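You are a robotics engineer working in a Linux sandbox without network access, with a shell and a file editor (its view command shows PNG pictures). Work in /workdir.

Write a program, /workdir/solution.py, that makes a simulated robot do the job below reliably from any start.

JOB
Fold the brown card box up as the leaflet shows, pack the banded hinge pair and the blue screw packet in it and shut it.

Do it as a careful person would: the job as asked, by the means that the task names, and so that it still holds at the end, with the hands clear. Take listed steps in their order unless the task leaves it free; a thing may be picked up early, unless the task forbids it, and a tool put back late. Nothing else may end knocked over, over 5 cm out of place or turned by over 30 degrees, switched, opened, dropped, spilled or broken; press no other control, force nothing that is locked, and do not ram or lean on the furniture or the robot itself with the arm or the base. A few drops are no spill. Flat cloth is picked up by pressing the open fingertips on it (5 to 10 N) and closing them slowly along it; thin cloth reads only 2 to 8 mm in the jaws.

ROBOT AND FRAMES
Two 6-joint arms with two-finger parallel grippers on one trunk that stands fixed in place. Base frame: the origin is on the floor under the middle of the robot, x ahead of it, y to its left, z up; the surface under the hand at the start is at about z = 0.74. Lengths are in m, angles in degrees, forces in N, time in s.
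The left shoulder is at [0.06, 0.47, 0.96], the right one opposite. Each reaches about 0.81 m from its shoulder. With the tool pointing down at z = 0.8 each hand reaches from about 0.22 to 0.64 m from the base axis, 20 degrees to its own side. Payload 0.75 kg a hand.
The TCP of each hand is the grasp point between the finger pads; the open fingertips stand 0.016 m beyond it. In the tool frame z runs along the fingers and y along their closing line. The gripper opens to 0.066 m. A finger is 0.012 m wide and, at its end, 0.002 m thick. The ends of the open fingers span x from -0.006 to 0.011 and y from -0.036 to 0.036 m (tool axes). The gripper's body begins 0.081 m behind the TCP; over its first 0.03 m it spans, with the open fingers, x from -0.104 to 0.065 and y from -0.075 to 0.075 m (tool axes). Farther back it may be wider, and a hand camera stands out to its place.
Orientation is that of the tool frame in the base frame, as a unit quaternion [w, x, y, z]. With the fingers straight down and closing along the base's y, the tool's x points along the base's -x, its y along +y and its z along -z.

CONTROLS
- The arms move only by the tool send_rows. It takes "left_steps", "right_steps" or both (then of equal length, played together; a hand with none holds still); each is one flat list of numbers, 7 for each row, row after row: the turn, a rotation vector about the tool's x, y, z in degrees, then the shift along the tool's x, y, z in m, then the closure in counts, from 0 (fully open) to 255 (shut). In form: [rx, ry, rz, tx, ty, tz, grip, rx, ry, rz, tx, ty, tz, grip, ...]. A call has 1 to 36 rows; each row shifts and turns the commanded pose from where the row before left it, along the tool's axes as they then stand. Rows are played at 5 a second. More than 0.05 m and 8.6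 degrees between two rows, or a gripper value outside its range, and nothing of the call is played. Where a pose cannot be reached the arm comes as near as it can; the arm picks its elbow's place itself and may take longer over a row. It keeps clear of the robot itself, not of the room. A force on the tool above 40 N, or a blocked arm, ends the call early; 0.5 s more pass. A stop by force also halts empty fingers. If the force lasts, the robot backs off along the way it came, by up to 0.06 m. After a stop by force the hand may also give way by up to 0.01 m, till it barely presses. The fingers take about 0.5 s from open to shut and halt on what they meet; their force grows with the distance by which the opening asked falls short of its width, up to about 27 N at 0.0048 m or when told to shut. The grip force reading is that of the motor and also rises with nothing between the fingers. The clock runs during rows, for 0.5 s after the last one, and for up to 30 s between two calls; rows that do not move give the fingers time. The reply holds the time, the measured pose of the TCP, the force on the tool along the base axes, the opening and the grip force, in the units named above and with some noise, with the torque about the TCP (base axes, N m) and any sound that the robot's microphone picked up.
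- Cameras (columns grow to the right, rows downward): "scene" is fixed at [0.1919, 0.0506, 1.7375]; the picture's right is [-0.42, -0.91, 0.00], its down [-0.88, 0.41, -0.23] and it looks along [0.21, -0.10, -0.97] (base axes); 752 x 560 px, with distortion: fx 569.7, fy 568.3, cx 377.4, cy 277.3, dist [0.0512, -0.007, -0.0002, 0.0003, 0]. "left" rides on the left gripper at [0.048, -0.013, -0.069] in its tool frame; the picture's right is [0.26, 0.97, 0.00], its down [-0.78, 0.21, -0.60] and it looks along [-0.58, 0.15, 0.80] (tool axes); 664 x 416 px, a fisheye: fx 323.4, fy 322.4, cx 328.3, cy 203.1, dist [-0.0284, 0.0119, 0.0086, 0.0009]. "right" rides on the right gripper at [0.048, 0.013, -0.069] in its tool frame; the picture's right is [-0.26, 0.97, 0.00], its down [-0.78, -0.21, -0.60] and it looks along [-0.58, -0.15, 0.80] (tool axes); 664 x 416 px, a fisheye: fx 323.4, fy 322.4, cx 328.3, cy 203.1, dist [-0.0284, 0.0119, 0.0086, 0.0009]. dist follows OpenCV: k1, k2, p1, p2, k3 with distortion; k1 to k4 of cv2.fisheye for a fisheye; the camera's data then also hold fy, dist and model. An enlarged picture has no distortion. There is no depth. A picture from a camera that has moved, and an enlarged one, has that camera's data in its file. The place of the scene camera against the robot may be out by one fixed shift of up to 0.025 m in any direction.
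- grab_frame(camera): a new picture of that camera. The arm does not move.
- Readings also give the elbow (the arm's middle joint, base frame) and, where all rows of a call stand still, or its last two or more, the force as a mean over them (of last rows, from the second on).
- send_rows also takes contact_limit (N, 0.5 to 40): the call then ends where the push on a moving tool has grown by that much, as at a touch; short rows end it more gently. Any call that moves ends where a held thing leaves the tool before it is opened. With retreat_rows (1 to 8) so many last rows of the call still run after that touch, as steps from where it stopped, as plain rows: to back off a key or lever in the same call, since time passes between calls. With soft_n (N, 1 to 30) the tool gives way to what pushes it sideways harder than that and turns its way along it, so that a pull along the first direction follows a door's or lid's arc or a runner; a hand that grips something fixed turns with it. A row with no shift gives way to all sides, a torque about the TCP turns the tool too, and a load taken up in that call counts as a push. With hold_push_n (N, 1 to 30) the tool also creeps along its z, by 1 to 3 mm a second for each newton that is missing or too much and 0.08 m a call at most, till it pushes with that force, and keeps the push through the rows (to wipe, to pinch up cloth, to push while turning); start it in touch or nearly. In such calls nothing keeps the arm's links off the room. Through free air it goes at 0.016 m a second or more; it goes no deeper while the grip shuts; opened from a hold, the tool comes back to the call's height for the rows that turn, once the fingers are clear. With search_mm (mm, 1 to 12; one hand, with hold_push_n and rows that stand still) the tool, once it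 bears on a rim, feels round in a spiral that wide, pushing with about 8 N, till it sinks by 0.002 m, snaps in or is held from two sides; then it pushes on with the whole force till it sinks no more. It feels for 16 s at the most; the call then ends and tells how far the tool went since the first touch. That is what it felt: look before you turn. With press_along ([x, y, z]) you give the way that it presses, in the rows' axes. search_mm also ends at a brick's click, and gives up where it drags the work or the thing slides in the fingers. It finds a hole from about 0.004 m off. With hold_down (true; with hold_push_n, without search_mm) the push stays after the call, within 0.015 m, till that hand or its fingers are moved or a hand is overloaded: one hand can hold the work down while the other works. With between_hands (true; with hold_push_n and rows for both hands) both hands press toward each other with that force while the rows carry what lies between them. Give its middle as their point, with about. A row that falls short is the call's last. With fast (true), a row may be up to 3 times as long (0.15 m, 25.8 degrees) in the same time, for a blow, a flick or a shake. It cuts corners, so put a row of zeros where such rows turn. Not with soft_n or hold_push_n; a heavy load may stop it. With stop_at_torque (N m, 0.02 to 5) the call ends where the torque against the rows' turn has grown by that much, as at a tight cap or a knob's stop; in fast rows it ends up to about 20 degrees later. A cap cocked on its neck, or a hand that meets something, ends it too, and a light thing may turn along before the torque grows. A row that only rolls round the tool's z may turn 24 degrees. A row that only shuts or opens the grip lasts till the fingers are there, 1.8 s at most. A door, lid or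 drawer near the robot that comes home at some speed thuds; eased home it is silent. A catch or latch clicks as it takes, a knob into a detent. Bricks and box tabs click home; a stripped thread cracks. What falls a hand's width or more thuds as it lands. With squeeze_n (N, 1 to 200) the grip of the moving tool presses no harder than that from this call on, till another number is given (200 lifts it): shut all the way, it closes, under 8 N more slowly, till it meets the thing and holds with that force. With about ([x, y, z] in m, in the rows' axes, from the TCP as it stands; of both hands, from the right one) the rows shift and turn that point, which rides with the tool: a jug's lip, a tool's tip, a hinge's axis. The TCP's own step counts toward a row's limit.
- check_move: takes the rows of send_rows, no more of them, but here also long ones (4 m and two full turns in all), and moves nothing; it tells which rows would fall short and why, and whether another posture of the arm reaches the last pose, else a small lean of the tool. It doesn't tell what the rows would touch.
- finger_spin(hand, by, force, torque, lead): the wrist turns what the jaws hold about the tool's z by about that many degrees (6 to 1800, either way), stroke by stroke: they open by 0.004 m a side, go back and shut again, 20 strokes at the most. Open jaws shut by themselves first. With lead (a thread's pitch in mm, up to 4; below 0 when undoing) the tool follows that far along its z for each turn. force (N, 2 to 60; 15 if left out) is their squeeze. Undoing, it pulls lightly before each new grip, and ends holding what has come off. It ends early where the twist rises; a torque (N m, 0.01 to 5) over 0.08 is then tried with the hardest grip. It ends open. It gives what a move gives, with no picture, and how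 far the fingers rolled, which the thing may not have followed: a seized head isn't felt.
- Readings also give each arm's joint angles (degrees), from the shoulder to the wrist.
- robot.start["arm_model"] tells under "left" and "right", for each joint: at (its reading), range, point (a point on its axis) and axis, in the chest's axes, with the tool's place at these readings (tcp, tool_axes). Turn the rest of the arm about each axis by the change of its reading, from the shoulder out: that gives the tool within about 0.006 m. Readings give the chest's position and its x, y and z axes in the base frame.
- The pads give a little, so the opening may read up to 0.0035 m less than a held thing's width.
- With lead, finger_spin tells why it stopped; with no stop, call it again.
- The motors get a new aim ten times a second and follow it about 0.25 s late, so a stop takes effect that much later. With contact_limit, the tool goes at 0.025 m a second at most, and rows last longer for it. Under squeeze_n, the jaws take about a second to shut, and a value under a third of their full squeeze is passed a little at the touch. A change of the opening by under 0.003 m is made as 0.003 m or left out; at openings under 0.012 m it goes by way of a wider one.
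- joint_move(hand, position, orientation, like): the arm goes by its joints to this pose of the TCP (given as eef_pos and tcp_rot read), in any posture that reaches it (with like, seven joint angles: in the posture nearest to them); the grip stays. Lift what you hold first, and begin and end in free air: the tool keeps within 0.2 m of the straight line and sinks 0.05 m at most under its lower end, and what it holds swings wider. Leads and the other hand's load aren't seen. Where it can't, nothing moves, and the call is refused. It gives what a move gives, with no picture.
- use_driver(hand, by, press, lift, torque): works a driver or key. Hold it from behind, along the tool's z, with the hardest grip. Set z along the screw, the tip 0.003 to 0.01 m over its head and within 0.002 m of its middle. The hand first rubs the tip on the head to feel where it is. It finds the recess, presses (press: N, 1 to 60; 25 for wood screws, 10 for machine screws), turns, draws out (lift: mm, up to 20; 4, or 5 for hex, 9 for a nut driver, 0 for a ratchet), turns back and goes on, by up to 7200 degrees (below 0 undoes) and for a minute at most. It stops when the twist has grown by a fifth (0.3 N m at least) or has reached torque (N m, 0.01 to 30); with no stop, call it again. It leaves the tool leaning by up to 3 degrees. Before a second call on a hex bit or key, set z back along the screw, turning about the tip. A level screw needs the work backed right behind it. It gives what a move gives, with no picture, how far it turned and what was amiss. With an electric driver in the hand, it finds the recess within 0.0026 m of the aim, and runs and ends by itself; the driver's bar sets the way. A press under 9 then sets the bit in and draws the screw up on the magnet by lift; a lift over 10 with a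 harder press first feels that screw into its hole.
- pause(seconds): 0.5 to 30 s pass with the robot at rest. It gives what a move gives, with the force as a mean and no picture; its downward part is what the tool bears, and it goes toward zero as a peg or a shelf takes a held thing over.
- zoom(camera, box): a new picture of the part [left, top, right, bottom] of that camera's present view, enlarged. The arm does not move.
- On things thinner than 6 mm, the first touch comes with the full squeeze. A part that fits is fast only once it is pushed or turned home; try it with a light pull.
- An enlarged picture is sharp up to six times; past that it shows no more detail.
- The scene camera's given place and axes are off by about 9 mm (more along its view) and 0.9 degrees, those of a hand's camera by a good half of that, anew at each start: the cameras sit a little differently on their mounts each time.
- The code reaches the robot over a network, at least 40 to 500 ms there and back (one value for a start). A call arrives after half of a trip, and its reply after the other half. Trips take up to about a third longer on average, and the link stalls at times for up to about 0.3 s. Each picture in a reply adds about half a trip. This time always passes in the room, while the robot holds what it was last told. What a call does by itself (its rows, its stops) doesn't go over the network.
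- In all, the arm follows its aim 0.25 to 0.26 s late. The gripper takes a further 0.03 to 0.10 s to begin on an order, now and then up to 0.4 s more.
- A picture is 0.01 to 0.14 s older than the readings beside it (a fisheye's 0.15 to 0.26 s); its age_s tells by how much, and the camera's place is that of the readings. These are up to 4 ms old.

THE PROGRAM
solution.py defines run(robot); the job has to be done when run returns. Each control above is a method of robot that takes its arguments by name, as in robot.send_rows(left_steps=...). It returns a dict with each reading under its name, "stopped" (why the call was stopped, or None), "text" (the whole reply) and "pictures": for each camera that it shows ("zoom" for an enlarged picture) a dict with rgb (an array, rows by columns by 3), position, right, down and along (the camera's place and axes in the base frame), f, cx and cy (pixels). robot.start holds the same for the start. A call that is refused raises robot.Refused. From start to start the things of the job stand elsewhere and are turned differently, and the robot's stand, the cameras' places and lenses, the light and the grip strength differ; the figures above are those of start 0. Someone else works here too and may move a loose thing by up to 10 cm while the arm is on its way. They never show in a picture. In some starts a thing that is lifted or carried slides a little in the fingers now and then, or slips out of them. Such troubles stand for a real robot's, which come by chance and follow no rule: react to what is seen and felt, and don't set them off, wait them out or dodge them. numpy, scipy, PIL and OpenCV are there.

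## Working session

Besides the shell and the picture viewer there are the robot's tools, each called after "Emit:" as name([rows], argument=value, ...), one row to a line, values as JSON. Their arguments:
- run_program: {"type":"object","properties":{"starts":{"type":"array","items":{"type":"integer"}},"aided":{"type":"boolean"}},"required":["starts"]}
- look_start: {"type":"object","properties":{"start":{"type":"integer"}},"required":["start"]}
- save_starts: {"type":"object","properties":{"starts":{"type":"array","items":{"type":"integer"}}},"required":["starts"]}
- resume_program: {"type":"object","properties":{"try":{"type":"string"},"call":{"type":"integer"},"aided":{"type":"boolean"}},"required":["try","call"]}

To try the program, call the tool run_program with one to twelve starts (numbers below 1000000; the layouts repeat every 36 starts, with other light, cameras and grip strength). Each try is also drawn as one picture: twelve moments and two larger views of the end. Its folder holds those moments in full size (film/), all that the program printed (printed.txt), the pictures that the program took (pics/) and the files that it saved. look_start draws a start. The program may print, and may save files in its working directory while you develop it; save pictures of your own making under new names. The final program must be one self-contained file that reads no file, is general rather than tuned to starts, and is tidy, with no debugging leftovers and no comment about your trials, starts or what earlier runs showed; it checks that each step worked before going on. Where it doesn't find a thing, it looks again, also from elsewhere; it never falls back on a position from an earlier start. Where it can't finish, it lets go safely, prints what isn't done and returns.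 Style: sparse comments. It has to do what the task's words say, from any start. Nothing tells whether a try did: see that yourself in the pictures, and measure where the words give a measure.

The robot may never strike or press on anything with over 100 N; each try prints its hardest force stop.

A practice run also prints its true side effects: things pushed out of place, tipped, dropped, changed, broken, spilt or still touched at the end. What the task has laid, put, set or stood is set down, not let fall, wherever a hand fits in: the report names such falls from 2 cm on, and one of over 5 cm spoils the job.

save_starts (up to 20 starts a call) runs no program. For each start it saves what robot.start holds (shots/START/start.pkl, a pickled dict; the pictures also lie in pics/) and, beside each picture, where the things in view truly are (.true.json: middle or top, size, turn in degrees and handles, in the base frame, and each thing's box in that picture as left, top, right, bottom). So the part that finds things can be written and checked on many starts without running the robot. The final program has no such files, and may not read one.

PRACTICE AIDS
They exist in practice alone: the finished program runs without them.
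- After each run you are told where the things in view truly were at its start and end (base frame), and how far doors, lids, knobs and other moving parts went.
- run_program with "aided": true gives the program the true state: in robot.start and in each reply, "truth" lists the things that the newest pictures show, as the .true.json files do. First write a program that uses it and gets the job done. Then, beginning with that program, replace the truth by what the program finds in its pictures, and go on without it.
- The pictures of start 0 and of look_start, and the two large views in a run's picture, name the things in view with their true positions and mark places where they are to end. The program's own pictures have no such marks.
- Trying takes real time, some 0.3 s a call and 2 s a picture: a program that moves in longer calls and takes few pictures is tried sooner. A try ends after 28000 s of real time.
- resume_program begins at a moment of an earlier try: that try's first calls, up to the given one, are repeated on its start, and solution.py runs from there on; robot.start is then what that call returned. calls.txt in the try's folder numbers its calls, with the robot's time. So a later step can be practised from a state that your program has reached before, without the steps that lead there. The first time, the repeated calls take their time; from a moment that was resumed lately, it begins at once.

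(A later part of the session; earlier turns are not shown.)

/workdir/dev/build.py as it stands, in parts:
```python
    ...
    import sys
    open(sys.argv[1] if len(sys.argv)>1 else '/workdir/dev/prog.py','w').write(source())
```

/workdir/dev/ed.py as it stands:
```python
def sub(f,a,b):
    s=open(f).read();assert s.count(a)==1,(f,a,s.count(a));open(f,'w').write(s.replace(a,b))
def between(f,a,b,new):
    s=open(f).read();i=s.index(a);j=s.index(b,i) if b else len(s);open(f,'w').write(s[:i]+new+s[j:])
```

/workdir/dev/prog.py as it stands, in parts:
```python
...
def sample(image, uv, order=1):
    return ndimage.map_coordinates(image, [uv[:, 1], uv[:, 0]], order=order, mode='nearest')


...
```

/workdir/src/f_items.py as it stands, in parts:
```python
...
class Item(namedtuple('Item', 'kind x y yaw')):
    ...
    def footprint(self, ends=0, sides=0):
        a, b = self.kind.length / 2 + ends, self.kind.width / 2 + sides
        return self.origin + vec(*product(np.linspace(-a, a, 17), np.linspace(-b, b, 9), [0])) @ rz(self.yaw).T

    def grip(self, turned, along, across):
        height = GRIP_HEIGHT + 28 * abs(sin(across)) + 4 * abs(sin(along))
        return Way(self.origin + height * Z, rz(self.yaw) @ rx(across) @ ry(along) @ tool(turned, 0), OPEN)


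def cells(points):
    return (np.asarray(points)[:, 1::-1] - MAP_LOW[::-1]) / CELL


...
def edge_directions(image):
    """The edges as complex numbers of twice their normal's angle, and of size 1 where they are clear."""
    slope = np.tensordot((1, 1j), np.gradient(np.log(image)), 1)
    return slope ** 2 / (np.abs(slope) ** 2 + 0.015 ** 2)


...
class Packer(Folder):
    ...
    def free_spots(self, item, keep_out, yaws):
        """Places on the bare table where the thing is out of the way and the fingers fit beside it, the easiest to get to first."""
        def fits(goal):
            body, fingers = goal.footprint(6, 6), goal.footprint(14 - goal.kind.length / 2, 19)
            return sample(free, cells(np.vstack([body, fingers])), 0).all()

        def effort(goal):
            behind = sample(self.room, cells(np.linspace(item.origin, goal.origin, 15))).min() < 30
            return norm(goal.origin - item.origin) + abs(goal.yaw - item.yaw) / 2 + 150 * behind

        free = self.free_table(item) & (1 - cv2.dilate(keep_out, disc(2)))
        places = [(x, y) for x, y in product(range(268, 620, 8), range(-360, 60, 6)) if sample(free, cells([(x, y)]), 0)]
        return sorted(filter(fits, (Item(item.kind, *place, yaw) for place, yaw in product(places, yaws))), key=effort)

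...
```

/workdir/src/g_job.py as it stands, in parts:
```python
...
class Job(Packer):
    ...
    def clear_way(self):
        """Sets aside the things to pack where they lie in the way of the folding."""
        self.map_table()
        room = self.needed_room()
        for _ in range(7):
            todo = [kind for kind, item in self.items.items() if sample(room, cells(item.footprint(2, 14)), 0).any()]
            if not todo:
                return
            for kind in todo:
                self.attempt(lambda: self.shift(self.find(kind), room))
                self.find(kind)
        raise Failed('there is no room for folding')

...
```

```bash
cd /workdir; cat src/a_kin.py src/b_box.py
```

```text
"""Folds the card box, packs the hinge pair and the screw packet, and shuts it. Lengths are in mm, angles in degrees."""
import re
from collections import namedtuple
from itertools import cycle, product

import cv2
import numpy as np
from scipy import ndimage, optimize
from scipy.spatial.transform import Rotation

X, Y, Z = np.eye(3)
TABLE = 740.0
HANDS = ('left', 'right')


class Failed(Exception):
    """A step of the job cannot be done."""


class Upset(Failed):
    """A move was stopped or did not find what it expected; it may be tried again."""


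def sin(a):
    return np.sin(np.radians(a))


def cos(a):
    return np.cos(np.radians(a))


def atan(y, x):
    return np.degrees(np.arctan2(y, x))


def wrap(a, period=360):
    return (a + period / 2) % period - period / 2


def vec(*v):
    return np.array(v, float)


def norm(v):
    return float(np.linalg.norm(v))


def turn(v):
    return cv2.Rodrigues(np.radians(np.asarray(v, float)))[0]


def turn_vector(R):
    return np.degrees(Rotation.from_matrix(R).as_rotvec())


def rx(a):
    return turn(X * a)


def ry(a):
    return turn(Y * a)


def rz(a):
    return turn(Z * a)


# ---------------------------------------------------------------- arms

UPPER_ARM, ELBOW_SKEW, FOREARM, HAND_LENGTH = 305.9, 11.23, 300.0, 199.7
FLANGE = ry(90)
TIP = vec(2.5, 0, 16)
OPEN = 66.0
STIFFNESS = 1000 * vec(4.5, 7, 3.8, 1.3, 2.5, 0.25)
LOWEST, HIGHEST = vec(-170, -100, 5, -170, -100, -170), vec(170, 69, 174, 170, 122, 170)

# The hand as balls in the tool frame: x, y, z, radius.
HAND_BALLS = vec((2, 0, 0, 16), (2, 0, -30, 28), (2, 0, -62, 38), (2, 52, -89, 30), (2, -52, -89, 30), (0, 0, -105, 38),
                 (0, 0, -150, 36), (-78, 0, -112, 33), (-45, 0, -120, 25), (54, 0, -76, 27))

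Way = namedtuple('Way', 'tip R gap force', defaults=(None, np.zeros(3)))


def shifted(way, by):
    return way._replace(tip=way.tip + by)


def relaxed(way):
    return way._replace(force=np.zeros(3))


def tool(azimuth, tilt, roll=0):
    """Fingers leaning from straight down toward the azimuth; at roll 0 the closing line is level."""
    return rz(azimuth) @ ry(180 - tilt) @ rz(roll)


class Arm:
    """Kinematics of one arm, and the command that brings its soft joints to a wanted pose."""

    def __init__(self, name, reading):
        self.name = name
        self.side = -1 if name == 'left' else 1
        self.shoulder = vec(60, -470 * self.side, 960)
        self.offset, self.mount_error = np.zeros(6), np.zeros(6)
        self.way = Way(None, None, OPEN)
        self.restart(reading)
        (p, R), (eye, axes) = self.forward(self.q), picture_pose(reading['pictures'][name])
        self.mount = R.T @ (eye - p), R.T @ axes

    def chain(self, q):
        s = self.side
        A = rz(s * q[0])
        elbow = self.shoulder + A @ ry(q[1] + ELBOW_SKEW)[:, 2] * UPPER_ARM
        B = A @ ry(q[1] + q[2] - 90)
        wrist = elbow + B[:, 0] * FOREARM
        C = B @ rx(s * q[3])
        D = C @ ry(q[4])
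        R = D @ rx(s * q[5]) @ FLANGE
        axes = np.array([s * Z, A[:, 1], A[:, 1], s * B[:, 0], C[:, 1], s * D[:, 0]])
        return wrist + R[:, 2] * HAND_LENGTH, R, axes, np.array([self.shoulder] * 2 + [elbow] + [wrist] * 3)

    def forward(self, q):
        return self.chain(q)[:2]

    def inverse(self, p, R, like):
        s = self.side
        w = p - R[:, 2] * HAND_LENGTH - self.shoulder
        d = norm(w)
        if d >= UPPER_ARM + FOREARM:
            return None
        azimuth = atan(w[1], w[0])
        a = np.degrees(np.arccos((UPPER_ARM ** 2 + d * d - FOREARM ** 2) / (2 * UPPER_ARM * d)))
        b = np.degrees(np.arccos((UPPER_ARM ** 2 + FOREARM ** 2 - d * d) / (2 * UPPER_ARM * FOREARM)))
        q2, q3 = atan(np.hypot(w[0], w[1]), w[2]) - a - ELBOW_SKEW, 180 - b + ELBOW_SKEW
        M = (rz(azimuth) @ ry(q2 + q3 - 90)).T @ R @ FLANGE.T
        q4, q5, q6 = atan(M[1, 0], -M[2, 0]), np.degrees(np.arccos(np.clip(M[0, 0], -1, 1))), atan(M[0, 1], M[0, 2])
        both = [vec(s * azimuth, q2, q3, s * q4, q5, s * q6),
                vec(s * azimuth, q2, q3, s * wrap(q4 + 180), -q5, s * wrap(q6 + 180))]
        return both[0] if like is None else min(both, key=lambda q: np.abs(q - like).sum())

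    def joints(self, reading):
        w, x, y, z = reading[self.name + '_tcp_rot']
        rough = np.delete(np.array(reading[self.name + '_joint angles'], float), 2)
        q = self.inverse(1000 * np.array(reading[self.name + '_eef_pos']), Rotation.from_quat([x, y, z, w]).as_matrix(), rough)
        return rough if q is None else q

    def tip_at(self, q):
        p, R = self.forward(q + self.offset)
        return p + R @ TIP, R

    def seat(self, error=None):
        """The camera in the tool frame."""
        error = self.mount_error if error is None else error
        return self.mount[0] + error[:3], self.mount[1] @ turn(error[3:6])

    def camera(self, q, errors=None):
        p, R = self.forward(q + (self.offset if errors is None else errors[:6]))
        eye, axes = self.seat(None if errors is None else errors[6:12])
        return p + R @ eye, R @ axes

    def gaze(self, target, R, distance):
        """The way from which the hand's camera sees the target between its open fingertips."""
        eye = self.seat()[0] - TIP
        return Way(target - R @ eye * (1 - distance / norm(eye)), R, OPEN)

    def balls(self, q):
        p, R, _, points = self.chain(q + self.offset)
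        links = np.vstack([np.linspace(points[3], points[2], 7), np.linspace(points[2], points[0], 6)[1:]])
        return np.vstack([np.c_[p + HAND_BALLS[:, :3] @ R.T, HAND_BALLS[:, 3]], np.c_[links, np.full(len(links), 48)]])

    def within(self, q, margin=4):
        return q is not None and bool(np.all((q > LOWEST + margin) & (q < HIGHEST - margin)))

    def joints_for(self, tip, R, like=None):
        q = self.inverse(tip - R @ TIP, R, like)
        return None if q is None else q - self.offset

    def reaches(self, tip, R):
        q = self.joints_for(tip, R)
        return self.within(q) and norm(self.chain(q)[3][3] - self.shoulder) < 590

    def leaning(self, tips, least=0, most=48, skew=0):
        """The most upright tool that reaches these points and the air above them, or None."""
        out = np.mean(tips, 0) - self.shoulder
        tools = (tool(atan(out[1], out[0]) + skew, tilt) for tilt in range(least, most + 1, 3))
        return next((R for R in tools if all(self.reaches(tip + up * Z, R) for tip in tips for up in (0, 90))), None)

    def sag(self, q):
        """The joints' give under gravity, and the half width of their friction band."""
        p, _, _, points = self.chain(q)
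        out = rz(self.side * q[0])[:, 0] / 1000
        a, b, c = np.diff(np.array([points[0], points[2], points[3], p]) @ out)
        load = a + 0.893 * b + 0.281 * c
        return -vec(0, 3.07 * load, 1.116 * (b + 0.253 * c), 0, 1.07 * c, 0), vec(0.13, 0.33 + 1.81 * load, 0.43, 0.135, 0.176, 0.14)

    def restart(self, reading):
        self.q = self.joints(reading)
        self.drag, self.travel = vec(0, 0.225, 0.338, 0, 0.353, 0), np.zeros(6)
        give, band = self.sag(self.q)
        self.command = self.forward(self.q + give + band * self.drag)
        self.way = Way(*self.tip_at(self.q), self.way.gap)

    def settle(self, reading):
        """In free air: correct the kept command by what the reading shows."""
        q = self.joints(reading)
        aim = self.inverse(*self.command, q)
        if aim is not None:
            give, band = self.sag(q)
            self.drag = np.where(np.abs(self.travel) > 1, self.drag, np.clip((aim - q - give) / band, -1, 1))
            self.command = self.forward(q + give + band * self.drag)
        self.q = q
        self.way = Way(*self.tip_at(q), self.way.gap)

    def solve(self, way, like=None):
        q = self.joints_for(way.tip, way.R, like)
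        if q is None:
            raise Upset(f'the {self.name} hand cannot reach its work')
        return q

    def row(self, way):
        q = self.solve(way, self.q)
        p, R, axes, points = self.chain(q)
        push = np.cross(axes, p + R @ TIP - points) @ way.force / STIFFNESS
        step = q - self.q
        self.drag = np.clip(self.drag + (step + np.clip(0.2 * push, -0.15, 0.15)) / 0.08, -1, 1)
        self.travel = step + np.where(step * self.travel < 0, 0, self.travel)
        self.q, self.way = q, way
        give, band = self.sag(q)
        (p0, R0), (p1, R1) = self.command, self.forward(q + give + band * self.drag + push)
        r, t = turn_vector(R0.T @ R1), R0.T @ (p1 - p0)
        over = max(norm(r) / 8.4, norm(t) / 49, 1)
        self.command = p0 + R0 @ t / over, R0 @ turn(r / over)
        return [*(r / over), *(t / over / 1000), np.clip(255 * (1 - way.gap / OPEN), 0, 255)]

    def line(self, ways, speed=25, spin=6, rows=1):
        """Ways cut into rows; a gap of 0 shuts the fingers at once."""
        path, a, q = [], self.way, self.q
        for b in ways:
            b = b._replace(gap=a.gap) if b.gap is None else b
            r = turn_vector(a.R.T @ b.R)
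            ramp = a.gap > 0 and b.gap > 0
            before, q = q, self.solve(b, q)
            n = max(rows, int(np.ceil(max(norm(b.tip - a.tip) / speed, norm(r) / spin, np.abs(q - before).max() / 9))))
            for t in np.arange(1, n + 1) / n:
                path.append(Way(a.tip + (b.tip - a.tip) * t, a.R @ turn(r * t),
                                a.gap + (b.gap - a.gap) * t if ramp else b.gap, a.force + (b.force - a.force) * t))
            a = b
        return path

    def swing(self, way):
        """A move by the joints."""
        q = self.solve(way)
        n = 2 + int(max(norm(way.tip - self.way.tip) / 30, np.abs(q - self.q).max() / 5, norm(turn_vector(way.R @ self.way.R.T)) / 5))
        gap = self.way.gap if way.gap is None else way.gap
        return [Way(*self.tip_at(self.q + (q - self.q) * t), gap) for t in np.arange(1, n + 1) / n]


class Rig:
    """Both arms, played together."""

    def __init__(self, robot):
        self.robot, self.reading = robot, robot.start
        self.arms = {h: Arm(h, robot.start) for h in HANDS}
        self.heard = ''

    def play(self, paths, carrying=False, **options):
        """Plays the rows. Card that springs out of a pinch is no reason to stop."""
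        n = max(len(p) for p in paths.values()) + 1
        for h, p in paths.items():
            for way in p:
                self.arms[h].solve(way)
            p = p + p[-1:] * (n - len(p))
            paths[h] = [b._replace(gap=a.gap) for a, b in zip([self.arms[h].way] + p, p)]
        i = 0
        while i < n:
            steps = {h + '_steps': [float(x) for way in p[i:i + 36] for x in self.arms[h].row(way)] for h, p in paths.items()}
            self.note(self.robot.send_rows(**steps, **options))
            why = self.reading['stopped']
            if not why and 'out of reach' not in self.reading['text']:
                i += 36
                continue
            pressing = {h: [arm.way] * n for h, arm in self.arms.items() if arm.way.force.any()}
            for h in HANDS if why else paths:
                self.arms[h].restart(self.reading)
            if carrying or 'left the tool' not in (why or ''):
                raise Upset(why or 'a hand fell short')
            paths = {**pressing, **paths}
            i = min(i + int(re.search(r'row (\d+)', why)[1]), n - 1)

    def note(self, reading):
        self.reading = reading
        self.heard += reading['text'] + '\n'

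    def move(self, hand, *ways, speed=25, spin=6, rows=1, **options):
        self.play({hand: self.arms[hand].line(ways, speed, spin, rows)}, **options)

    def swing(self, **goals):
        self.play({h: self.arms[h].swing(way) for h, way in goals.items()})
        for h in goals:
            self.settle(h)

    def settle(self, hand):
        self.arms[hand].settle(self.reading)

    def wait(self, seconds):
        self.note(self.robot.pause(seconds=seconds))

    def gap(self, hand):
        return 1000 * self.reading[hand + '_grip_width']

    def tip(self, hand):
        return self.arms[hand].tip_at(self.arms[hand].joints(self.reading))

    def miss(self, hand):
        return self.tip(hand)[0] - self.arms[hand].way.tip
# ---------------------------------------------------------------- the blank

CARD = 3.0
MIDDLE = vec(0, 58, 0)
# Box frame: origin under the middle of the floor, +y toward the lid. Each panel: parent, a point on its crease, outward direction, outline.
Panel = namedtuple('Panel', 'parent crease out outline')


def mirrored(outline):
    return [(-x, y) for x, y in outline[::-1]]


def symmetric(*half):
    return list(half) + mirrored(half)


PANELS = {
    'floor': Panel(None, (0, 0), (0, 1), symmetric((86.5, -71.6), (86.5, 71.6))),
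    'front wall': Panel('floor', (0, -71.6), (0, -1), symmetric((87.8, -121.7), (87.8, -76.8), (86.5, -71.6))),
    'wall top': Panel('front wall', (0, -121.7), (0, -1), symmetric((83.7, -128.3), (83.9, -121.7))),
    'inner wall': Panel('wall top', (0, -128.3), (0, -1), symmetric((80.7, -175), (83.7, -128.3))),
    'back wall': Panel('floor', (0, 71.6), (0, 1), symmetric((86.6, 71.6), (86.6, 121.6))),
    'lid': Panel('back wall', (0, 121.6), (0, 1), symmetric((82.5, 121.6), (82.5, 254.5))),
    'flap': Panel('lid', (0, 254.5), (0, 1), symmetric((77.3, 254.5), (65.8, 295.7)))}
for side, sign, flip in (('far', 1, list), ('near', -1, mirrored)):
    PANELS.update({
        f'{side} side': Panel('floor', (86.5 * sign, 10), (sign, 0), flip([(86.5, -68.2), (136.5, -68.2), (136.5, 68.2), (86.5, 68.2)])),
        f'{side} front ear': Panel(f'{side} side', (86.5 * sign, -68.2), (0, -1),
                                   flip([(89.5, -68.2), (89.5, -127.2), (124.6, -127.2), (134.6, -107.2), (134.6, -68.2)])),
        f'{side} back ear': Panel(f'{side} side', (86.5 * sign, 68.2), (0, 1),
                                  flip([(89.5, 68.2), (134.6, 68.2), (134.6, 105.2), (124.6, 125.2), (89.5, 125.2)])),
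        f'{side} wing': Panel('lid', (82.3 * sign, 202), (sign, 0), flip([(82.5, 127.6), (90.6, 129), (98.9, 134.8), (107.3, 144.3),
                                                                       (115.9, 157.4), (124.3, 173.5), (124.3, 231.1), (82.5, 247.3)])),
        f'{side} tab': Panel('inner wall', (0, -175), (0, -1), flip([(30, -175), (31.9, -178), (63.1, -178), (65, -175)]))})


def both_faces(outline, step=None):
    ring = np.array(outline, float)
    if step:
        ring = np.vstack([np.linspace(a, b, int(norm(b - a) / step) + 1, endpoint=False) for a, b in zip(ring, np.roll(ring, -1, 0))])
    return np.vstack([np.c_[ring, np.full(len(ring), z)] for z in (0, CARD)])


CORNERS = {name: both_faces(panel.outline) for name, panel in PANELS.items()}
EDGES = {name: both_faces(panel.outline, 5) for name, panel in PANELS.items()}


class Box(namedtuple('Box', 'x y yaw angles')):
    """Where the box stands, and how far each crease is folded."""

    @property
    def origin(self):
        return vec(self.x, self.y, TABLE)

    def point(self, p):
        return self.origin + np.asarray(p, float) @ rz(self.yaw).T

    def local(self, p):
        return (np.asarray(p, float) - self.origin) @ rz(self.yaw)

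    def way(self, tip, R, gap=None, force=(0, 0, 0)):
        return Way(self.point(tip), rz(self.yaw) @ R, gap, rz(self.yaw) @ np.asarray(force, float))

    def toward(self, goal, t):
        """That part of the way to the goal, turning about the middle of the blank."""
        yaw = self.yaw + t * wrap(goal.yaw - self.yaw)
        x, y, _ = (1 - t) * self.point(MIDDLE) + t * goal.point(MIDDLE) - rz(yaw) @ MIDDLE
        return self._replace(x=x, y=y, yaw=wrap(yaw))

    def angle(self, name):
        return self.angles.get(name, 0.0)

    def folded(self, angles):
        return self._replace(angles={**self.angles, **angles})

    def place(self, points):
        """Points given per panel on the flat blank, as they now stand in the base frame."""
        frames = {None: (self.origin, rz(self.yaw))}
        for name, (parent, crease, out, _) in PANELS.items():
            t, R = frames[parent]
            if self.angle(name):
                pivot, Q = vec(*crease, CARD / 2), turn(vec(out[1], -out[0], 0) * self.angle(name))
                t, R = t + R @ (pivot - Q @ pivot), R @ Q
            frames[name] = t, R
        return {name: frames[name][0] + p @ frames[name][1].T for name, p in points.items()}
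```

```bash
cd /workdir; cat src/d_look.py
```

```text
# ---------------------------------------------------------------- looking and calibrating

PARKED = {'left': Way(vec(300, 450, 980), tool(-50, 15), OPEN), 'right': Way(vec(300, -330, 990), tool(50, 15), OPEN)}
FINGER = vec(*[(x, y, z) for z, xs, ys in ((16, (-4, 9), (33, 36)), (-45, (-22, 27), (33, 57)), (-81, (-17, 22), (33, 58)))
               for x in xs for y in ys])
LANDMARKS = vec((80, -175, CARD), (-80, -175, CARD), (135, 0, CARD), (-135, 0, CARD), (120, 230, CARD), (-120, 230, CARD))
RIM = np.vstack([CORNERS[name][CORNERS[name][:, 2] > 0][1::2] for name in PANELS if 'ear' in name or 'wing' in name or 'tab' in name])
# Per hand: joint offsets, the camera's shift and turn, the outline's bias. For the scene camera the last three only.
HAND_SPREAD = vec(1.5, 1, 1, 2.5, 2, 3, 5, 5, 6, 0.5, 0.5, 0.5, 0.5)
SCENE_SPREAD = vec(20, 20, 20, 1, 1, 1, 0.5)


def other(hand):
    return HANDS[1 - HANDS.index(hand)]


class Looker(Rig):
    """Knows where the box is, and how the arms' readings differ from the truth."""

    box = None
    scene_error = np.zeros(6)

    def park(self, *hands):
        self.swing(**{h: PARKED[h] for h in hands})

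    def in_free_air(self, hand, q):
        balls, others = self.arms[hand].balls(q), self.arms[other(hand)].balls(self.arms[other(hand)].q)
        x, _, z, r = balls.T
        apart = np.linalg.norm(balls[:, None, :3] - others[:, :3], axis=2) - r[:, None] - others[:, 3]
        return bool(np.all(z - r - TABLE > np.clip(1.7 * (x + r - 540), 140, 300)) and apart.min() > 40)

    def pose(self, view, errors=None):
        if view.camera in HANDS:
            return self.arms[view.camera].camera(view.q[view.camera], errors)
        errors = self.scene_error if errors is None else errors
        return view.given[0] + errors[:3], view.given[1] @ turn(errors[3:6])

    def placed(self, view):
        """Gives the view its camera's place as now known, and hides the robot in it."""
        view.pose, mask = self.pose(view), view.blank()
        for hand, arm in self.arms.items():
            if hand == view.camera:
                for side in (1, -1):
                    cv2.fillConvexPoly(mask, cv2.convexHull(np.int32(view.project(FINGER * (1, side, 1), arm.seat()))), 1)
                continue
            balls = arm.balls(view.q[hand])
            depth = (balls[:, :3] - view.pose[0]) @ view.pose[1][:, 2]
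            for (u, v), r, d in zip(view.project(balls[:, :3]), balls[:, 3], depth):
                if d > r:
                    cv2.circle(mask, (int(u), int(v)), int(view.f * r / d), 1, -1)
        view.hide(cv2.dilate(mask, disc(8)))
        return view

    def view(self, camera, around=None):
        """A new picture; the scene's is enlarged around the given points."""
        if around is None:
            picture = self.robot.grab_frame(camera=camera)['pictures'][camera]
        else:
            whole = self.robot.start['pictures'][camera]
            eye, axes = picture_pose(whole)
            c = (around - eye - self.scene_error[:3]) @ axes
            uv, size = vec(whole['cx'], whole['cy']) + whole['f'] * c[:, :2] / c[:, 2:], vec(*whole['rgb'].shape[1::-1])
            span = size * np.clip(((np.ptp(uv, axis=0) + 90) / size).max(), 0.2, 0.98)
            corner = np.clip((uv.min(0) + uv.max(0) - span) / 2, 0, size - span - 1)
            picture = self.robot.zoom(camera=camera, box=[int(x) for x in (*corner, *corner + span)])['pictures']['zoom']
        return self.placed(View(picture, camera, {h: arm.joints(self.reading) for h, arm in self.arms.items()}))

    def stand(self, **ways):
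        """Swings there and comes to rest."""
        self.play({h: self.arms[h].swing(way) + [way] * 2 for h, way in ways.items()})
        for hand in ways:
            self.settle(hand)

    def telling_ways(self, hand, count):
        """Ways to see the flat blank, each chosen to tell the most about the arm's errors that the others leave open."""
        arm, rim = self.arms[hand], self.box.point(RIM)
        sample_view = self.placed(View(self.robot.start['pictures'][hand], hand, {h: a.q for h, a in self.arms.items()}))
        window = cv2.erode(sample_view.frame, disc(30), borderValue=0)
        for side in (1, -1):
            hull = cv2.convexHull(np.int32(sample_view.project(FINGER * (1, side, 1), arm.mount)))
            cv2.polylines(cv2.fillConvexPoly(window, hull, 0), [hull], True, 0, 50)
        choices = []
        for yaw, azimuth, tilt, distance in product(range(-150, 151, 30), range(0, 360, 45), (0, 22, 44), (290, 370, 480)):
            R = rz(azimuth) @ ry(-tilt) @ rz(-azimuth) @ tool(yaw, 0) @ ry(25)
            way = arm.gaze(rim.mean(0), R, distance)
            q = arm.joints_for(way.tip, way.R)
            if (tilt or not azimuth) and arm.within(q, 10) and way.tip[0] > 250 and self.in_free_air(hand, q):
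                seen = rim[sample(window, sample_view.project(rim, arm.camera(q)), 0) > 0]
                if len(seen) > 0.5 * len(rim):
                    J = np.array([(sample_view.project(seen, arm.camera(q, d)) - sample_view.project(seen, arm.camera(q, -d))).ravel() / 0.2
                                  for d in 0.1 * np.eye(12)]).T
                    choices.append((way, q, J.T @ J / 3))
        known, last = np.diag(HAND_SPREAD[:12] ** -2), arm.q
        for _ in range(count):
            choices.sort(key=lambda c: np.abs(c[1] - last).max() / 250 - np.linalg.slogdet(known + c[2])[1])
            for i, (way, q, gain) in enumerate(choices):
                if all(self.in_free_air(hand, p) for p in np.linspace(last, q, 8)):
                    known, last = known + gain, q
                    del choices[i]
                    yield way
                    break

    def calibrate(self):
        """The flat blank is the target: its outline in many views gives each joint's offset and each camera's place."""
        views = [self.view('scene', self.box.point(RIM))]
        for hand in HANDS:
            for way in self.telling_ways(hand, 9):
                self.stand(**{hand: way})
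                views.append(self.view(hand))
            self.park(hand)
        return self.fit_cameras(views)

    def fit_cameras(self, views):
        part = {'left': slice(3, 16), 'right': slice(16, 29), 'scene': slice(29, 36)}

        def project(x, view, points):
            return view.project(Box(*x[:3], {}).point(points), self.pose(view, x[part[view.camera]]))

        def marks(x):
            return np.concatenate([(project(x, view, LANDMARKS) - seen).ravel() for view, seen in zip(views, apparent)])

        def edges(x):
            return np.concatenate([sample(view.distance, project(x, view, points)) + x[part[view.camera]][-1]
                                   for view, points in zip(views, outlines)])

        def adopt(x):
            self.box, self.scene_error = Box(*x[:3], {}), x[part['scene']][:6]
            for hand, arm in self.arms.items():
                arm.offset, arm.mount_error = x[part[hand]][:6], x[part[hand]][6:12]

        apparent = [view.project(search([view], self.box, 96, range(-15, 16, 3)).point(LANDMARKS)) for view in views]
        x = start = np.r_[self.box[:3], np.zeros(33)]
        spread = np.r_[30, 30, 5, HAND_SPREAD, HAND_SPREAD, SCENE_SPREAD]
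        for scale in (60, 20, 8):
            x = solve(marks, x, spread * 4, scale, 2, start)
        for scale in (10, 5, 2.5, 1.5):
            adopt(x)
            outlines = [np.vstack([np.zeros((0, 3)), *self.placed(view).outline(self.box).values()]) for view in views]
            x = solve(edges, x, spread, scale, 3, start)
        adopt(x)
        self.fits = [agreement([self.placed(view)], self.box)[0] for view in views]
        good = np.sort(self.fits)[2] > 0.6
        self.x = x
        if not good:
            adopt(start)
        for hand in HANDS:
            self.settle(hand)
        return good

    def find_blank(self):
        view = self.view('scene')
        self.box = refine([view], search([view], Box(420, 150, 0, {}), 240, range(0, 360, 6), 8))
        return agreement([view], self.box)[0]

    def post(self, hand):
        """Where a free hand watches from: each looks along the box from its own end."""
        side = self.arms[hand].side
        target = vec(np.clip(self.box.x, 330, 440), self.box.y + (0 if side > 0 else 115), TABLE)
        return self.arms[hand].gaze(target, tool(92 * side, 18), 420)

    def survey(self, close):
        self.stand(**{h: self.post(h) for h in HANDS})
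        corners = np.vstack(list(self.box.place(CORNERS).values()))
        return [self.view('scene', corners if close else None)] + [self.view(h) for h in HANDS]

    def look(self, *names):
        """Finds the box again, and the angles of the named creases; if it is not where it was left, the search widens."""
        for reach in (60, 180, 240, 60):
            self.views = self.survey(reach == 60)
            box = track(self.views, self.box, names, reach)
            if agreement(self.views, box)[0] < 0.45:
                names = (*names, *(n for n in ('far side', 'near side', 'front wall', 'back wall') if n not in names))
                continue
            moved, self.box = norm(box.origin - self.box.origin), box
            if moved < 70:
                return
        raise Failed('the box is not found again')
```

```bash
cd /workdir; cat src/e_fold.py
```

```text
# ---------------------------------------------------------------- folding

# Panels that one hand lifts off the table: their width, and how far behind the crease the inner finger stands to press them over.
WIDTH = {'side': 50, 'wing': 42, 'flap': 41.2, 'wall': 46.7}
FRONT = ('front wall', 'wall top', 'inner wall')
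SPRUNG, LOCKED = dict(zip(FRONT, (55, 40, 65))), dict(zip(FRONT, (90, 80, 100)))
# As the inner wall is rolled over: the angles of the wall's top and of the inner wall, and how far out on that the finger lies.
ROLL = (6, 24, 34), (14, 42, 33), (26, 56, 30), (36, 78, 27), (40, 98, 28), (46, 112, 29), (56, 118, 30)
# Where two hands may press on the blank to turn it: near corners, so that each load bears right under its finger.
SPOTS = symmetric((60, 130), (56, -118), (120, 56), (120, -56), (112, 220))


def over_front(lean):
    """The right hand astride the front wall; it also leans to the side, away from where its wrist would lock."""
    return rx(lean) @ tool(0, np.interp(lean, (8, 34), (18, -4)))


class Folder(Looker):
    """The single moves of folding. Ways are given in the box's frame."""

    def at(self, *way, **more):
        return self.box.way(*way, **more)

    def come(self, hand, way, over, short=7):
        idle = self.arms[other(hand)].way.tip[2] > TABLE + 200
        self.swing(**{hand: shifted(way, over)}, **{other(hand): PARKED[other(hand)]} if idle else {})
        self.move(hand, shifted(way, over * short / norm(over)), speed=13)
        if self.miss(hand) @ over > 10 * norm(over):
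            raise Upset(f'the {hand} hand has landed on something')
        self.settle(hand)

    def leave(self, hand, by=Z * 90):
        way = relaxed(self.arms[hand].way)
        self.move(hand, way, shifted(way, by), speed=15, rows=2)

    def back_out(self):
        """Lets go, and draws each hand that is at work back along its fingers."""
        for hand, arm in self.arms.items():
            way = relaxed(arm.way)._replace(gap=min(self.gap(hand) + 12, OPEN))
            if way.tip[2] < TABLE + 200:
                for goal in (way, shifted(way, -45 * way.R[:, 2]), shifted(way, -45 * way.R[:, 2] + 50 * Z)):
                    try:
                        self.move(hand, goal, speed=10, rows=4)
                    except Upset:
                        pass

    def hold(self, hand, spot, R, gap=OPEN, force=20):
        way = self.at((*spot, CARD + 6 * abs(R[2, 0])), R, gap)
        self.come(hand, way, Z * 90)
        self.move(hand, way, way._replace(force=-force * Z), speed=3, rows=3)

    def tow(self, goal, *hands):
        """Slides the box under the hands that press or grip it."""
        box, twist = self.box, wrap(goal.yaw - self.box.yaw)
        n = 2 + int(norm(goal.point(MIDDLE) - box.point(MIDDLE)) / 8 + abs(twist) / 4)
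        ways = {h: self.arms[h].way for h in hands}
        self.play({h: [way._replace(tip=box.toward(goal, t).point(box.local(way.tip)), R=rz(t * twist * (len(hands) == 1)) @ way.R)
                       for t in np.arange(1, n + 1) / n] for h, way in ways.items()})
        self.box = goal
        self.play({h: self.arms[h].line([shifted(self.arms[h].way, -np.clip(self.miss(h), -20, 20) * (1.2, 1.2, 0))], rows=4) for h in hands})

    def slide(self, x, y):
        self.hold('left', (0, 10), tool(-90 - self.box.yaw, 0), force=10)
        self.tow(self.box._replace(x=x, y=y), 'left')
        self.leave('left')

    def swivel(self, goal):
        """Each hand presses on one end of the blank, and together they turn it."""
        box = self.box

        def merit(spots):
            left, right = (np.array([box.toward(goal, t).point((*spot, 0)) for t in (0, 0.5, 1)]) for spot in spots)
            too_near, too_far = 285 - min(*left[:, 0], *right[:, 0]), max(map(norm, right - self.arms['right'].shoulder)) - 715
            return min(*(left - right)[:, 1], 240) - 3 * max(too_near, 0) - max(too_far, 0) - 0.3 * norm(np.mean(spots, 0))

        spots = max(product(SPOTS, SPOTS), key=merit)
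        R = self.arms['right'].leaning([b.point((*spots[1], CARD)) for b in (box, goal)], 6)
        if R is None:
            return self.slide(min(box.x, goal.x), min(box.y, goal.y))
        self.hold('left', spots[0], tool(-90 - box.yaw, 15), 0, 10)
        self.hold('right', spots[1], rz(-box.yaw) @ R, 0, 10)
        self.tow(goal, *HANDS)
        self.leave('right')
        self.leave('left')

    def square_tray(self):
        way = self.at((-20, -68, 28), tool(0, 0), 36)
        self.come('right', way, Z * 70, 0)
        self.move('right', way._replace(gap=0), rows=6, squeeze_n=20)
        self.tow(self.box._replace(yaw=0), 'right')
        self.release()

    def release(self):
        way = relaxed(self.arms['right'].way)
        self.move('right', *[way._replace(gap=gap) for gap in (13, 18, 24, 34)], rows=2)
        self.leave('right', Z * 70)

    def straddle(self, name):
        """Ways of a hand astride a crease: the inner fingertip stands on the card behind it, and the hand leans about that tip."""
        crease, out = vec(*PANELS[name].crease, 0), vec(*PANELS[name].out, 0)
        upright = tool(-90 if out[0] else 0, 0)

        def way(lean, gap, back, z=CARD, push=18):
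            Q = turn(np.cross(out, Z) * lean)
            return self.at(crease - out * back + Z * z + Q @ out * gap / 2, Q @ upright, gap, -push * Z)
        return way, WIDTH[name.split()[-1]]

    def lift_edge(self, name):
        """With both fingertips down, one on the table, the jaws close on the flat panel's edge and roll it up."""
        (astride, width), back = self.straddle(name), 4
        wide, out = width + back + 6, rz(self.box.yaw) @ vec(*PANELS[name].out, 0)

        def level(lean, gap=wide, push=24, pull=0):
            way = astride(lean, gap, back, max(CARD, -gap * sin(lean)) + 0.8, push)
            return way._replace(force=way.force - pull * out)

        lean = -4
        self.come('left', level(lean, push=0), Z * 75)
        self.move('left', level(lean, push=0), level(lean), speed=3, rows=3)
        for step in range(12):
            on_outer = np.cross(Z, out) @ self.reading['left_moment'] > 0.1
            if on_outer and step:
                break
            lean += -2 if on_outer else 0.6
            self.move('left', level(lean))
        self.move('left', level(lean, wide - 6, pull=4)._replace(gap=wide - 15), rows=5, squeeze_n=9)
        gap = self.gap('left')
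        self.move('left', level(8, gap + 1, pull=5)._replace(gap=gap - 9), level(42, gap - 1, pull=5)._replace(gap=width - 10), spin=4)
        self.let_go(astride, 42, back)

    def let_go(self, astride, lean, back):
        gap = self.gap('left')
        self.move('left', astride(lean, gap, back, push=9), rows=2)
        self.move('left', astride(lean - 5, OPEN, back, push=9), rows=int((OPEN - gap) / 4) + 1)
        self.move('left', astride(lean - 5, OPEN, back, push=0), astride(lean - 8, OPEN, back - 2, 9, 0),
                  astride(0, OPEN, back - 2, 11, 0), rows=2)
        self.leave('left')

    def close_in(self, name, back):
        """Sets the outer pad against the raised panel's edge and the inner finger down behind the crease."""
        (astride, width), angle = self.straddle(name), self.box.angle(name)
        span = width * cos(angle)
        gap = min(span + 1.5 * sin(angle) + back, OPEN)
        first = astride(0, OPEN, OPEN - span - 9, 9, 0)
        self.come('left', first, Z * 80)
        self.move('left', first, astride(0, gap, back + 4, 7, 0), speed=4, rows=2)
        self.move('left', astride(0, gap, back + 4, push=0), astride(0, gap, back + 4), rows=2)
        return lambda lean, gap, behind, *rest, **more: astride(lean, gap, behind + 4, *rest, **more)

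    def stroke(self, name):
        """Takes a slightly raised panel by its edge and rolls it farther."""
        width, angle = self.straddle(name)[1], self.box.angle(name)
        back = min(OPEN - width * cos(angle) - 3, 26)
        astride, ways = self.close_in(name, back), []
        for lean in np.linspace(0, 42, 7):
            rise = np.clip((width * sin(angle) - 1.5 * cos(angle) - 1.5 + back * sin(lean) + 1.5 * cos(lean)) / width, 0, 1)
            gap = width * np.sqrt(1 - rise ** 2) + 1.5 * rise + back * cos(lean) - 1.5 * sin(lean)
            if rise >= 0.93 and ways:
                break
            ways.append(astride(lean, gap - 1, back)._replace(gap=gap - 5))
        if rise > 0.85:
            lean = np.clip(lean, 32, 40)
            ways += [astride(lean, back * cos(lean) + gap, back) for gap in (14, 8, 2)]
        self.move('left', ways[0], *ways, spin=4, speed=3, rows=2, squeeze_n=9)
        self.let_go(astride, lean, back)

    def press_over(self, name, back, top, seconds):
        """Folds a half raised panel far past upright and holds it there, so that it springs back to upright."""
        radius, angle = 0.56 * self.straddle(name)[1], min(self.box.angle(name), 100)
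        astride = self.close_in(name, back)

        def arc(a, push=18):
            u, z = radius * cos(a) + 1.5 * sin(a) + back, radius * sin(a) - 1.5 * cos(a) - 1.5
            return astride(atan(z, u), min(np.hypot(u, z), OPEN), back, push=push)

        self.move('left', *map(arc, np.linspace(angle + 8, top, 10)), spin=4, rows=2, squeeze_n=20)
        self.wait(seconds)
        self.move('left', *[arc(a, 11) for a in np.linspace(top, 65, 12)], astride(10, OPEN, back, push=0),
                  astride(10, OPEN, back - 4, 8, 0), astride(0, OPEN, back - 14, 12, 0), astride(0, OPEN, back - 14, 100, 0), speed=14)

    def fold_ear(self, name, start):
        """The fingers fork the ear from wide open about that angle, and swing it in; a pinch tells whether it has come along."""
        (x, y), end = PANELS[name].crease, PANELS[name].out[1]

        def fork(angle, gap, radius=42):
            out = vec(-np.sign(x) * sin(angle), end * cos(angle), 0)
            azimuth = atan(out[1], out[0])
            return self.at(vec(x, y, 30) + radius * out, tool(azimuth, 20) if x < 0 else tool(azimuth + 180, 0), gap)

        self.come('left', fork(start, 58, 37), Z * 60, 0)
        self.move('left', fork(start + 4, 5), rows=6)
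        self.move('left', *[fork(a, 5) for a in np.linspace(start + 16, 158, 13)], spin=7)
        self.wait(12)
        rest = 95 if end > 0 else 86
        self.move('left', *[fork(a, 5) for a in np.linspace(146, rest, 5)], spin=7)
        self.move('left', fork(rest, 0), rows=6, squeeze_n=12)
        if self.gap('left') < 1:
            raise Upset(f'the {name} is not between the fingers')
        if end > 0:
            self.move('left', shifted(fork(rest, 0), -7 * Z)._replace(force=-3 * Z), shifted(fork(rest, 0), -5 * Z), rows=4)
        self.move('left', shifted(fork(rest - 3, 20), -5 * Z * (end > 0)), rows=3)
        self.leave('left', Z * 60)
        self.box = self.box.folded({name: 90})

    def scoop_front(self):
        """One finger slides under the lifted inner wall and raises the whole front."""
        Q = rx(50)

        def under(radius, angle):
            return self.at(vec(0, -71.6 - radius * cos(angle), 1.5 + radius * sin(angle)) + Q @ Y * OPEN / 2, Q @ tool(0, 0), OPEN)

        self.come('right', under(116, 6), vec(0, -2, 56), 0)
        self.move('right', under(108, 1.8), under(78, 2.5), speed=4)
        self.move('right', under(74, 11), under(71, 22), under(69, 35), speed=5)
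        self.move('right', under(68, 50), under(67, 65), under(67, 80), under(67, 94), speed=8)
        self.wait(8)
        self.move('right', under(74, 80), under(78, 55), under(85, 40), under(120, 35), under(140, 50), speed=12)

    def rolling(self, wall, top, inner, out, push=0, clear=1):
        """The upper fingertip lies on the inner wall, and the lower one stays just clear of the front wall."""
        t = wall + top + inner
        y = -71.6 - 50.1 * cos(wall) - 6.6 * cos(wall + top) - out * cos(t) - 2.5 * sin(t)
        z = 1.5 + 50.1 * sin(wall) + 6.6 * sin(wall + top) + out * sin(t) - 2.5 * cos(t)
        lean = np.clip((268 - t) * 0.62, 3, 46)
        gap = max((y + 73.1 + np.interp(t, (190, 224, 250), (7 * clear, 3 * clear, -1))) / cos(lean), 30 * (t < 180))
        return self.at(vec(-44, y, z) - rx(lean) @ Y * gap / 2, over_front(lean), gap, (0, 0, push * min(cos(t), 0)))

    def roll_front(self):
        """Stands the front wall up and rolls the inner wall over it."""
        wall, top, inner = map(self.box.angle, FRONT)
        self.come('right', self.rolling(max(wall - 23, 15), top, inner, 28), vec(0, -6, 62), 0)
        self.move('right', *[self.rolling(a, top + 1, inner + 2, 32) for a in np.linspace(wall - 10, 85, 6)], speed=7)
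        self.box = self.box.folded(SPRUNG)
        for stage in ROLL:
            self.move('right', self.rolling(87 + 2 * (stage[0] > 30), *stage, 6), speed=3, spin=3, squeeze_n=200)

    def roll_again(self):
        """Once rolled, the inner wall hangs over: the lower finger has to stand the front wall up."""
        def behind(wall):
            return self.at(vec(-44, -71.6 - 28 * cos(wall) - 2 * sin(wall), 1.5 + 28 * sin(wall) - 2 * cos(wall)) + rx(50) @ Y * OPEN / 2,
                           over_front(50), OPEN)

        self.come('right', behind(25), vec(0, -45, 40), 0)
        self.move('right', *map(behind, (45, 65, 86)), speed=4)
        for top, inner, out in ROLL[2:]:
            self.move('right', self.rolling(88, top, inner, out + 4, 6, 0), speed=3, spin=3, squeeze_n=200)

    def pinch_front(self):
        """Pinches the two walls together low down, where that leaves the ridge free."""
        def astride(z, gap):
            return self.at((-44, -73.3 + max(gap, 11) / 2, z), over_front(3), gap)

        self.move('right', astride(28, 21), astride(17, 21), speed=2, rows=3, squeeze_n=9)
        self.move('right', astride(17, 0), rows=6)
        if self.gap('right') > 12.5:
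            self.move('right', astride(17, 0), astride(19, 0)._replace(force=8 * Z), astride(17, 0), rows=7, squeeze_n=200)
        if self.gap('right') < 4:
            raise Upset('the front wall is not in the pinch')

    def lock_front(self):
        """The flat side of the left fingers presses on the ridge until the tabs snap into their slots.

        Easing the pinch lets the ridge sink, and easing the press lets tabs that have landed short slide on."""
        pinch = self.arms['right'].way
        self.leave('left', 40 * Z)
        self.box = self.box._replace(y=self.box.y + self.box.local(self.tip('right')[0])[1] + 69)
        way = self.at((46, -84, 60), tool(-90, 70), 0)
        self.move('left', shifted(way, vec(0, 55, 14)), shifted(way, 9 * Z), speed=12)
        self.settle('left')
        self.move('left', way, speed=3)
        for force, squeeze in (30, 9), (33, 27), (35, 6), (35, 27), (36, 9):
            self.move('left', shifted(way, -4 * Z)._replace(force=-force * Z), rows=9)
            if 'click' not in self.heard:
                self.move('right', *[pinch._replace(gap=gap) for gap in (14, 14, 0, 0)], rows=4, squeeze_n=squeeze)
            self.move('left', way, rows=5)
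            if 'click' in self.heard:
                self.box = self.box.folded(LOCKED)
                break
        self.move('left', shifted(way, 10 * Z), shifted(way, vec(0, 55, 25)), speed=12, rows=2)
        self.leave('left', vec(0, 40, 60))
        self.release()

    def lift_lid(self):
        """Takes the lid by its flap and bends the back wall up."""
        flap = min(self.box.angle('flap'), 66)

        def grip(wall, lid, bend, gap, out=16):
            slope = wall + lid
            tip = vec(35, 71.6 + 50 * cos(wall) + 132.9 * cos(slope) + out * cos(slope + bend),
                      1.5 + 50 * sin(wall) + 132.9 * sin(slope) + out * sin(slope + bend))
            return self.at(tip, rx(slope + bend - 90) @ tool(0, 0), gap)

        first = self.box.angle('back wall'), self.box.angle('lid'), flap
        self.come('left', grip(*first, 36), grip(*first, 36, 95).tip - grip(*first, 36).tip, 0)
        self.move('left', grip(*first, 0), rows=10, squeeze_n=12)
        if self.gap('left') < 1:
            raise Upset('the flap is not in the pinch')
        self.move('left', *[grip(wall, min(wall / 4, 6), flap - wall / 3.5, 0) for wall in np.linspace(first[0], 77, 9)], speed=12, spin=4)
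        self.wait(5)
        self.move('left', *[grip(wall, wall / 14, flap - wall / 5, 0) for wall in (65, 55, 42)], speed=12, spin=4)
        self.move('left', grip(40, 2, flap - 8, 24), rows=4)
        self.move('left', grip(38, 2, flap - 8, 24, 70), speed=12)
        self.box = self.box.folded({'back wall': 36, 'lid': 3, 'flap': flap - 8})

    def behind_lid(self, wall, lid, push=0, forward=0):
        """The upper finger lies on the lid's outside and the lower one behind the back wall."""
        slope = wall + lid
        r = np.interp(slope, (40, 90, 150), (64, 50, 54))
        y, z = 71.6 + 50 * cos(wall) + r * cos(slope) + 2.5 * sin(slope), 1.5 + 50 * sin(wall) + r * sin(slope) - 2.5 * cos(slope)
        lean = np.interp(slope, (40, 90, 125, 155, 180), (72, 52, 48, 36, 24))
        gap = np.clip((np.interp(slope, (80, 110, 152, 165), (73.5, 105, 90, 73.5)) - y) / cos(lean), 6, OPEN)
        return self.at(vec(0, y, z) + rx(-lean) @ Y * gap / 2, rx(-lean) @ tool(0, 0), gap, (0, -push * sin(slope) - forward, push * cos(slope)))

    def lid_over(self):
        """The left hand brings the lid over, while the right one keeps the box from sliding."""
        wall, lid = self.box.angle('back wall'), self.box.angle('lid')
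        self.come('right', self.at((0, -84, 40), tool(90, 44), 50), vec(0, -6, 90), 0)
        self.box = self.box._replace(y=max(self.box.y + 5, 92), yaw=0)
        self.move('right', self.at((0, -77, 38), tool(90, 44), 50), speed=3)
        way = self.behind_lid(wall - 3, lid - 8)
        self.swing(left=shifted(way, vec(0, 125, 75)))
        self.move('left', shifted(way, vec(0, 100, 35)), way, speed=12)
        self.move('left', *[self.behind_lid(wall + (90 - wall) * t, lid + 8 * t, 2) for t in np.linspace(0, 1, 6)], speed=7, spin=3)
        self.move('left', *[self.behind_lid(91, a, 5, 2) for a in (20, 30, 38, 45, 50, 56) if a > min(lid + 8, 50)], speed=4, spin=3, squeeze_n=12)
        self.move('right', shifted(self.arms['right'].way, vec(0, -40, 25)), speed=8)
        self.move('left', self.behind_lid(91, 63, 5, 2), speed=3)

    def tuck(self):
        """The right fingertips bend the flap in behind the front wall, and the left hand shuts the lid on it."""
        def on_flap(slope, bend, push=0, down=27):
            a = bend - slope
            tip = vec(0, 71.6 - 132.9 * cos(slope) - down * cos(a) - 4.5 * sin(a), 51.6 + 132.9 * sin(slope) - down * sin(a) + 4.5 * cos(a))
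            return self.at(tip, tool(90, 50), 50, (0, push, 0))

        flap = self.box.angle('flap')
        way = on_flap(30, flap - 15)
        self.move('right', shifted(way, vec(0, -35, 5)), way, speed=8)
        self.settle('right')
        self.move('right', on_flap(30, flap, 1), on_flap(30, flap + 15, 3), on_flap(26, 85, 5), on_flap(25, 97, 6), on_flap(24, 107, 6), speed=3)
        self.play({'right': self.arms['right'].line([on_flap(19, 106, 6, 26), on_flap(15, 104, 6, 25)], rows=5),
                   'left': self.arms['left'].line([self.behind_lid(91, 74, 5, 4)], rows=10)})
        self.move('left', self.behind_lid(91, 78, 7, 2), speed=3)
        self.move('right', shifted(relaxed(self.arms['right'].way), vec(0, -25, 6)), speed=6)
        self.move('left', self.behind_lid(91, 90, 7), speed=3, spin=2)
        self.wait(20)
        self.leave('left', vec(0, 25, 50))
        self.leave('right', vec(0, -15, 50))
        self.box = self.box.folded({'back wall': 90, 'lid': 90, 'flap': 90})
```

```bash
cd /workdir; cat > /tmp/e.py <<'EOF'
import sys;sys.path.insert(0,'/workdir/dev')
from ed import *
f='/workdir/src/f_items.py'
sub(f,'''    def grip(self, turned, along, across):''','''    def space(self, spare):
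        """What the thing and the fingers beside it take up."""
        return cells(np.vstack([self.footprint(spare, spare), self.footprint(8 + spare - self.kind.length / 2, 13 + spare)]))

    def grip(self, turned, along, across):''')
sub(f,'''        def fits(goal):
            body, fingers = goal.footprint(6, 6), goal.footprint(14 - goal.kind.length / 2, 19)
            return sample(free, cells(np.vstack([body, fingers])), 0).all()

''','')
sub(f,'''        return sorted(filter(fits, (Item(item.kind, *place, yaw) for place, yaw in product(places, yaws))), key=effort)''',
'''        goals = (Item(item.kind, *place, yaw) for place, yaw in product(places, yaws))
        return sorted((goal for goal in goals if sample(free, goal.space(6), 0).all()), key=effort)''')
sub(f,"np.gradient(np.log(image))","np.gradient(np.log(image + 1e-3))")
f='/workdir/src/g_job.py'
sub(f,"sample(room, cells(item.footprint(2, 14)), 0).any()","sample(room, item.space(1), 0).any()")
EOF
python /tmp/e.py; python dev/build.py; cd dev; ls ../runs | grep -E '^05[789]' | tr '\n' ' '; time python t20.py 1 058_start67 059_start103 059_start83 059_start87 $(ls ../runs | grep -E '^059' | grep -vE '103|83|87')
```

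```text
057_start0 057_start1 057_start11 057_start13 057_start26 057_start31 057_start5 057_start8 058_start37 058_start38 058_start41 058_start43 058_start45 058_start47 058_start48 058_start49 058_start51 058_start67 058_start69 058_start71 059_start10 059_start103 059_start14 059_start16 059_start17 059_start18 059_start20 059_start33 059_start4 059_start6 059_start83 059_start87 058_start67 170.0
   h[513 -83  54](0, -6, 0)>[ 516 -108   60] c35/29 h75 s[380 -57 100](0, 18, 0)>[268 -84  90] c9/25 h159 | 35/-4 6/-12 15s
059_start103 170.0
   s[380 -59  98](0, 18, -4)>[276 -90  30] c10/11 h161 | h[515 -84  54](0, -6, 0)>[516 -90  75] c35/35 h75 38/-8 9/-12 12s
059_start83 302.0
   h[374 -26 104](0, 6, 0)>[ 364 -114   90] c35/19 h75 | 8/0 DRAG right[585 -57]>[500 -60  92] z-0.7 c10/9 12/-8 6s
059_start87 206.0
   h[348  10  24](0, -6, 0)>[292 -84   0] c35/14 h75 | 11/-8 s[566 -18  42](0, -30, 0)>[484 -36 105] c24/15 h77 17/-8 11s
059_start10 201.5
   | 4/0 s[570 -99  86](0, -24, 0)>[ 548 -108   90] c30/30 h77 39/-12 4s
059_start14 200.0
   | 35/0 19/8 0s
059_start16 207.5
   | 21/0 35/0 0s
059_start17 248.0
   h[384 -87  74](0, 0, 0)>[388 -90  15] c35/35 h75 | 25/0 s[524 -78  54](0, -12, 0)>[516 -84  75] c34/28 h76 38/-8 7s
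059_start18 248.0
   | 35/0 31/0 0s
059_start20 249.5
   h[ 339 -195   58](0, 0, 0)>[ 332 -204   60] c35/35 h75 | 35/0 s[ 617 -125    2](0, -24, 0)>[ 572 -150  -15] c30/30 h77 38/8 8s
059_start33 243.5
   | 35/0 39/-12 0s
059_start4 198.5
   | 20/-4 35/0 0s
059_start6 204.5
   | 35/0 19/0 0s
real	1m33.393s
user	1m43.380s
sys	0m0.853s
```

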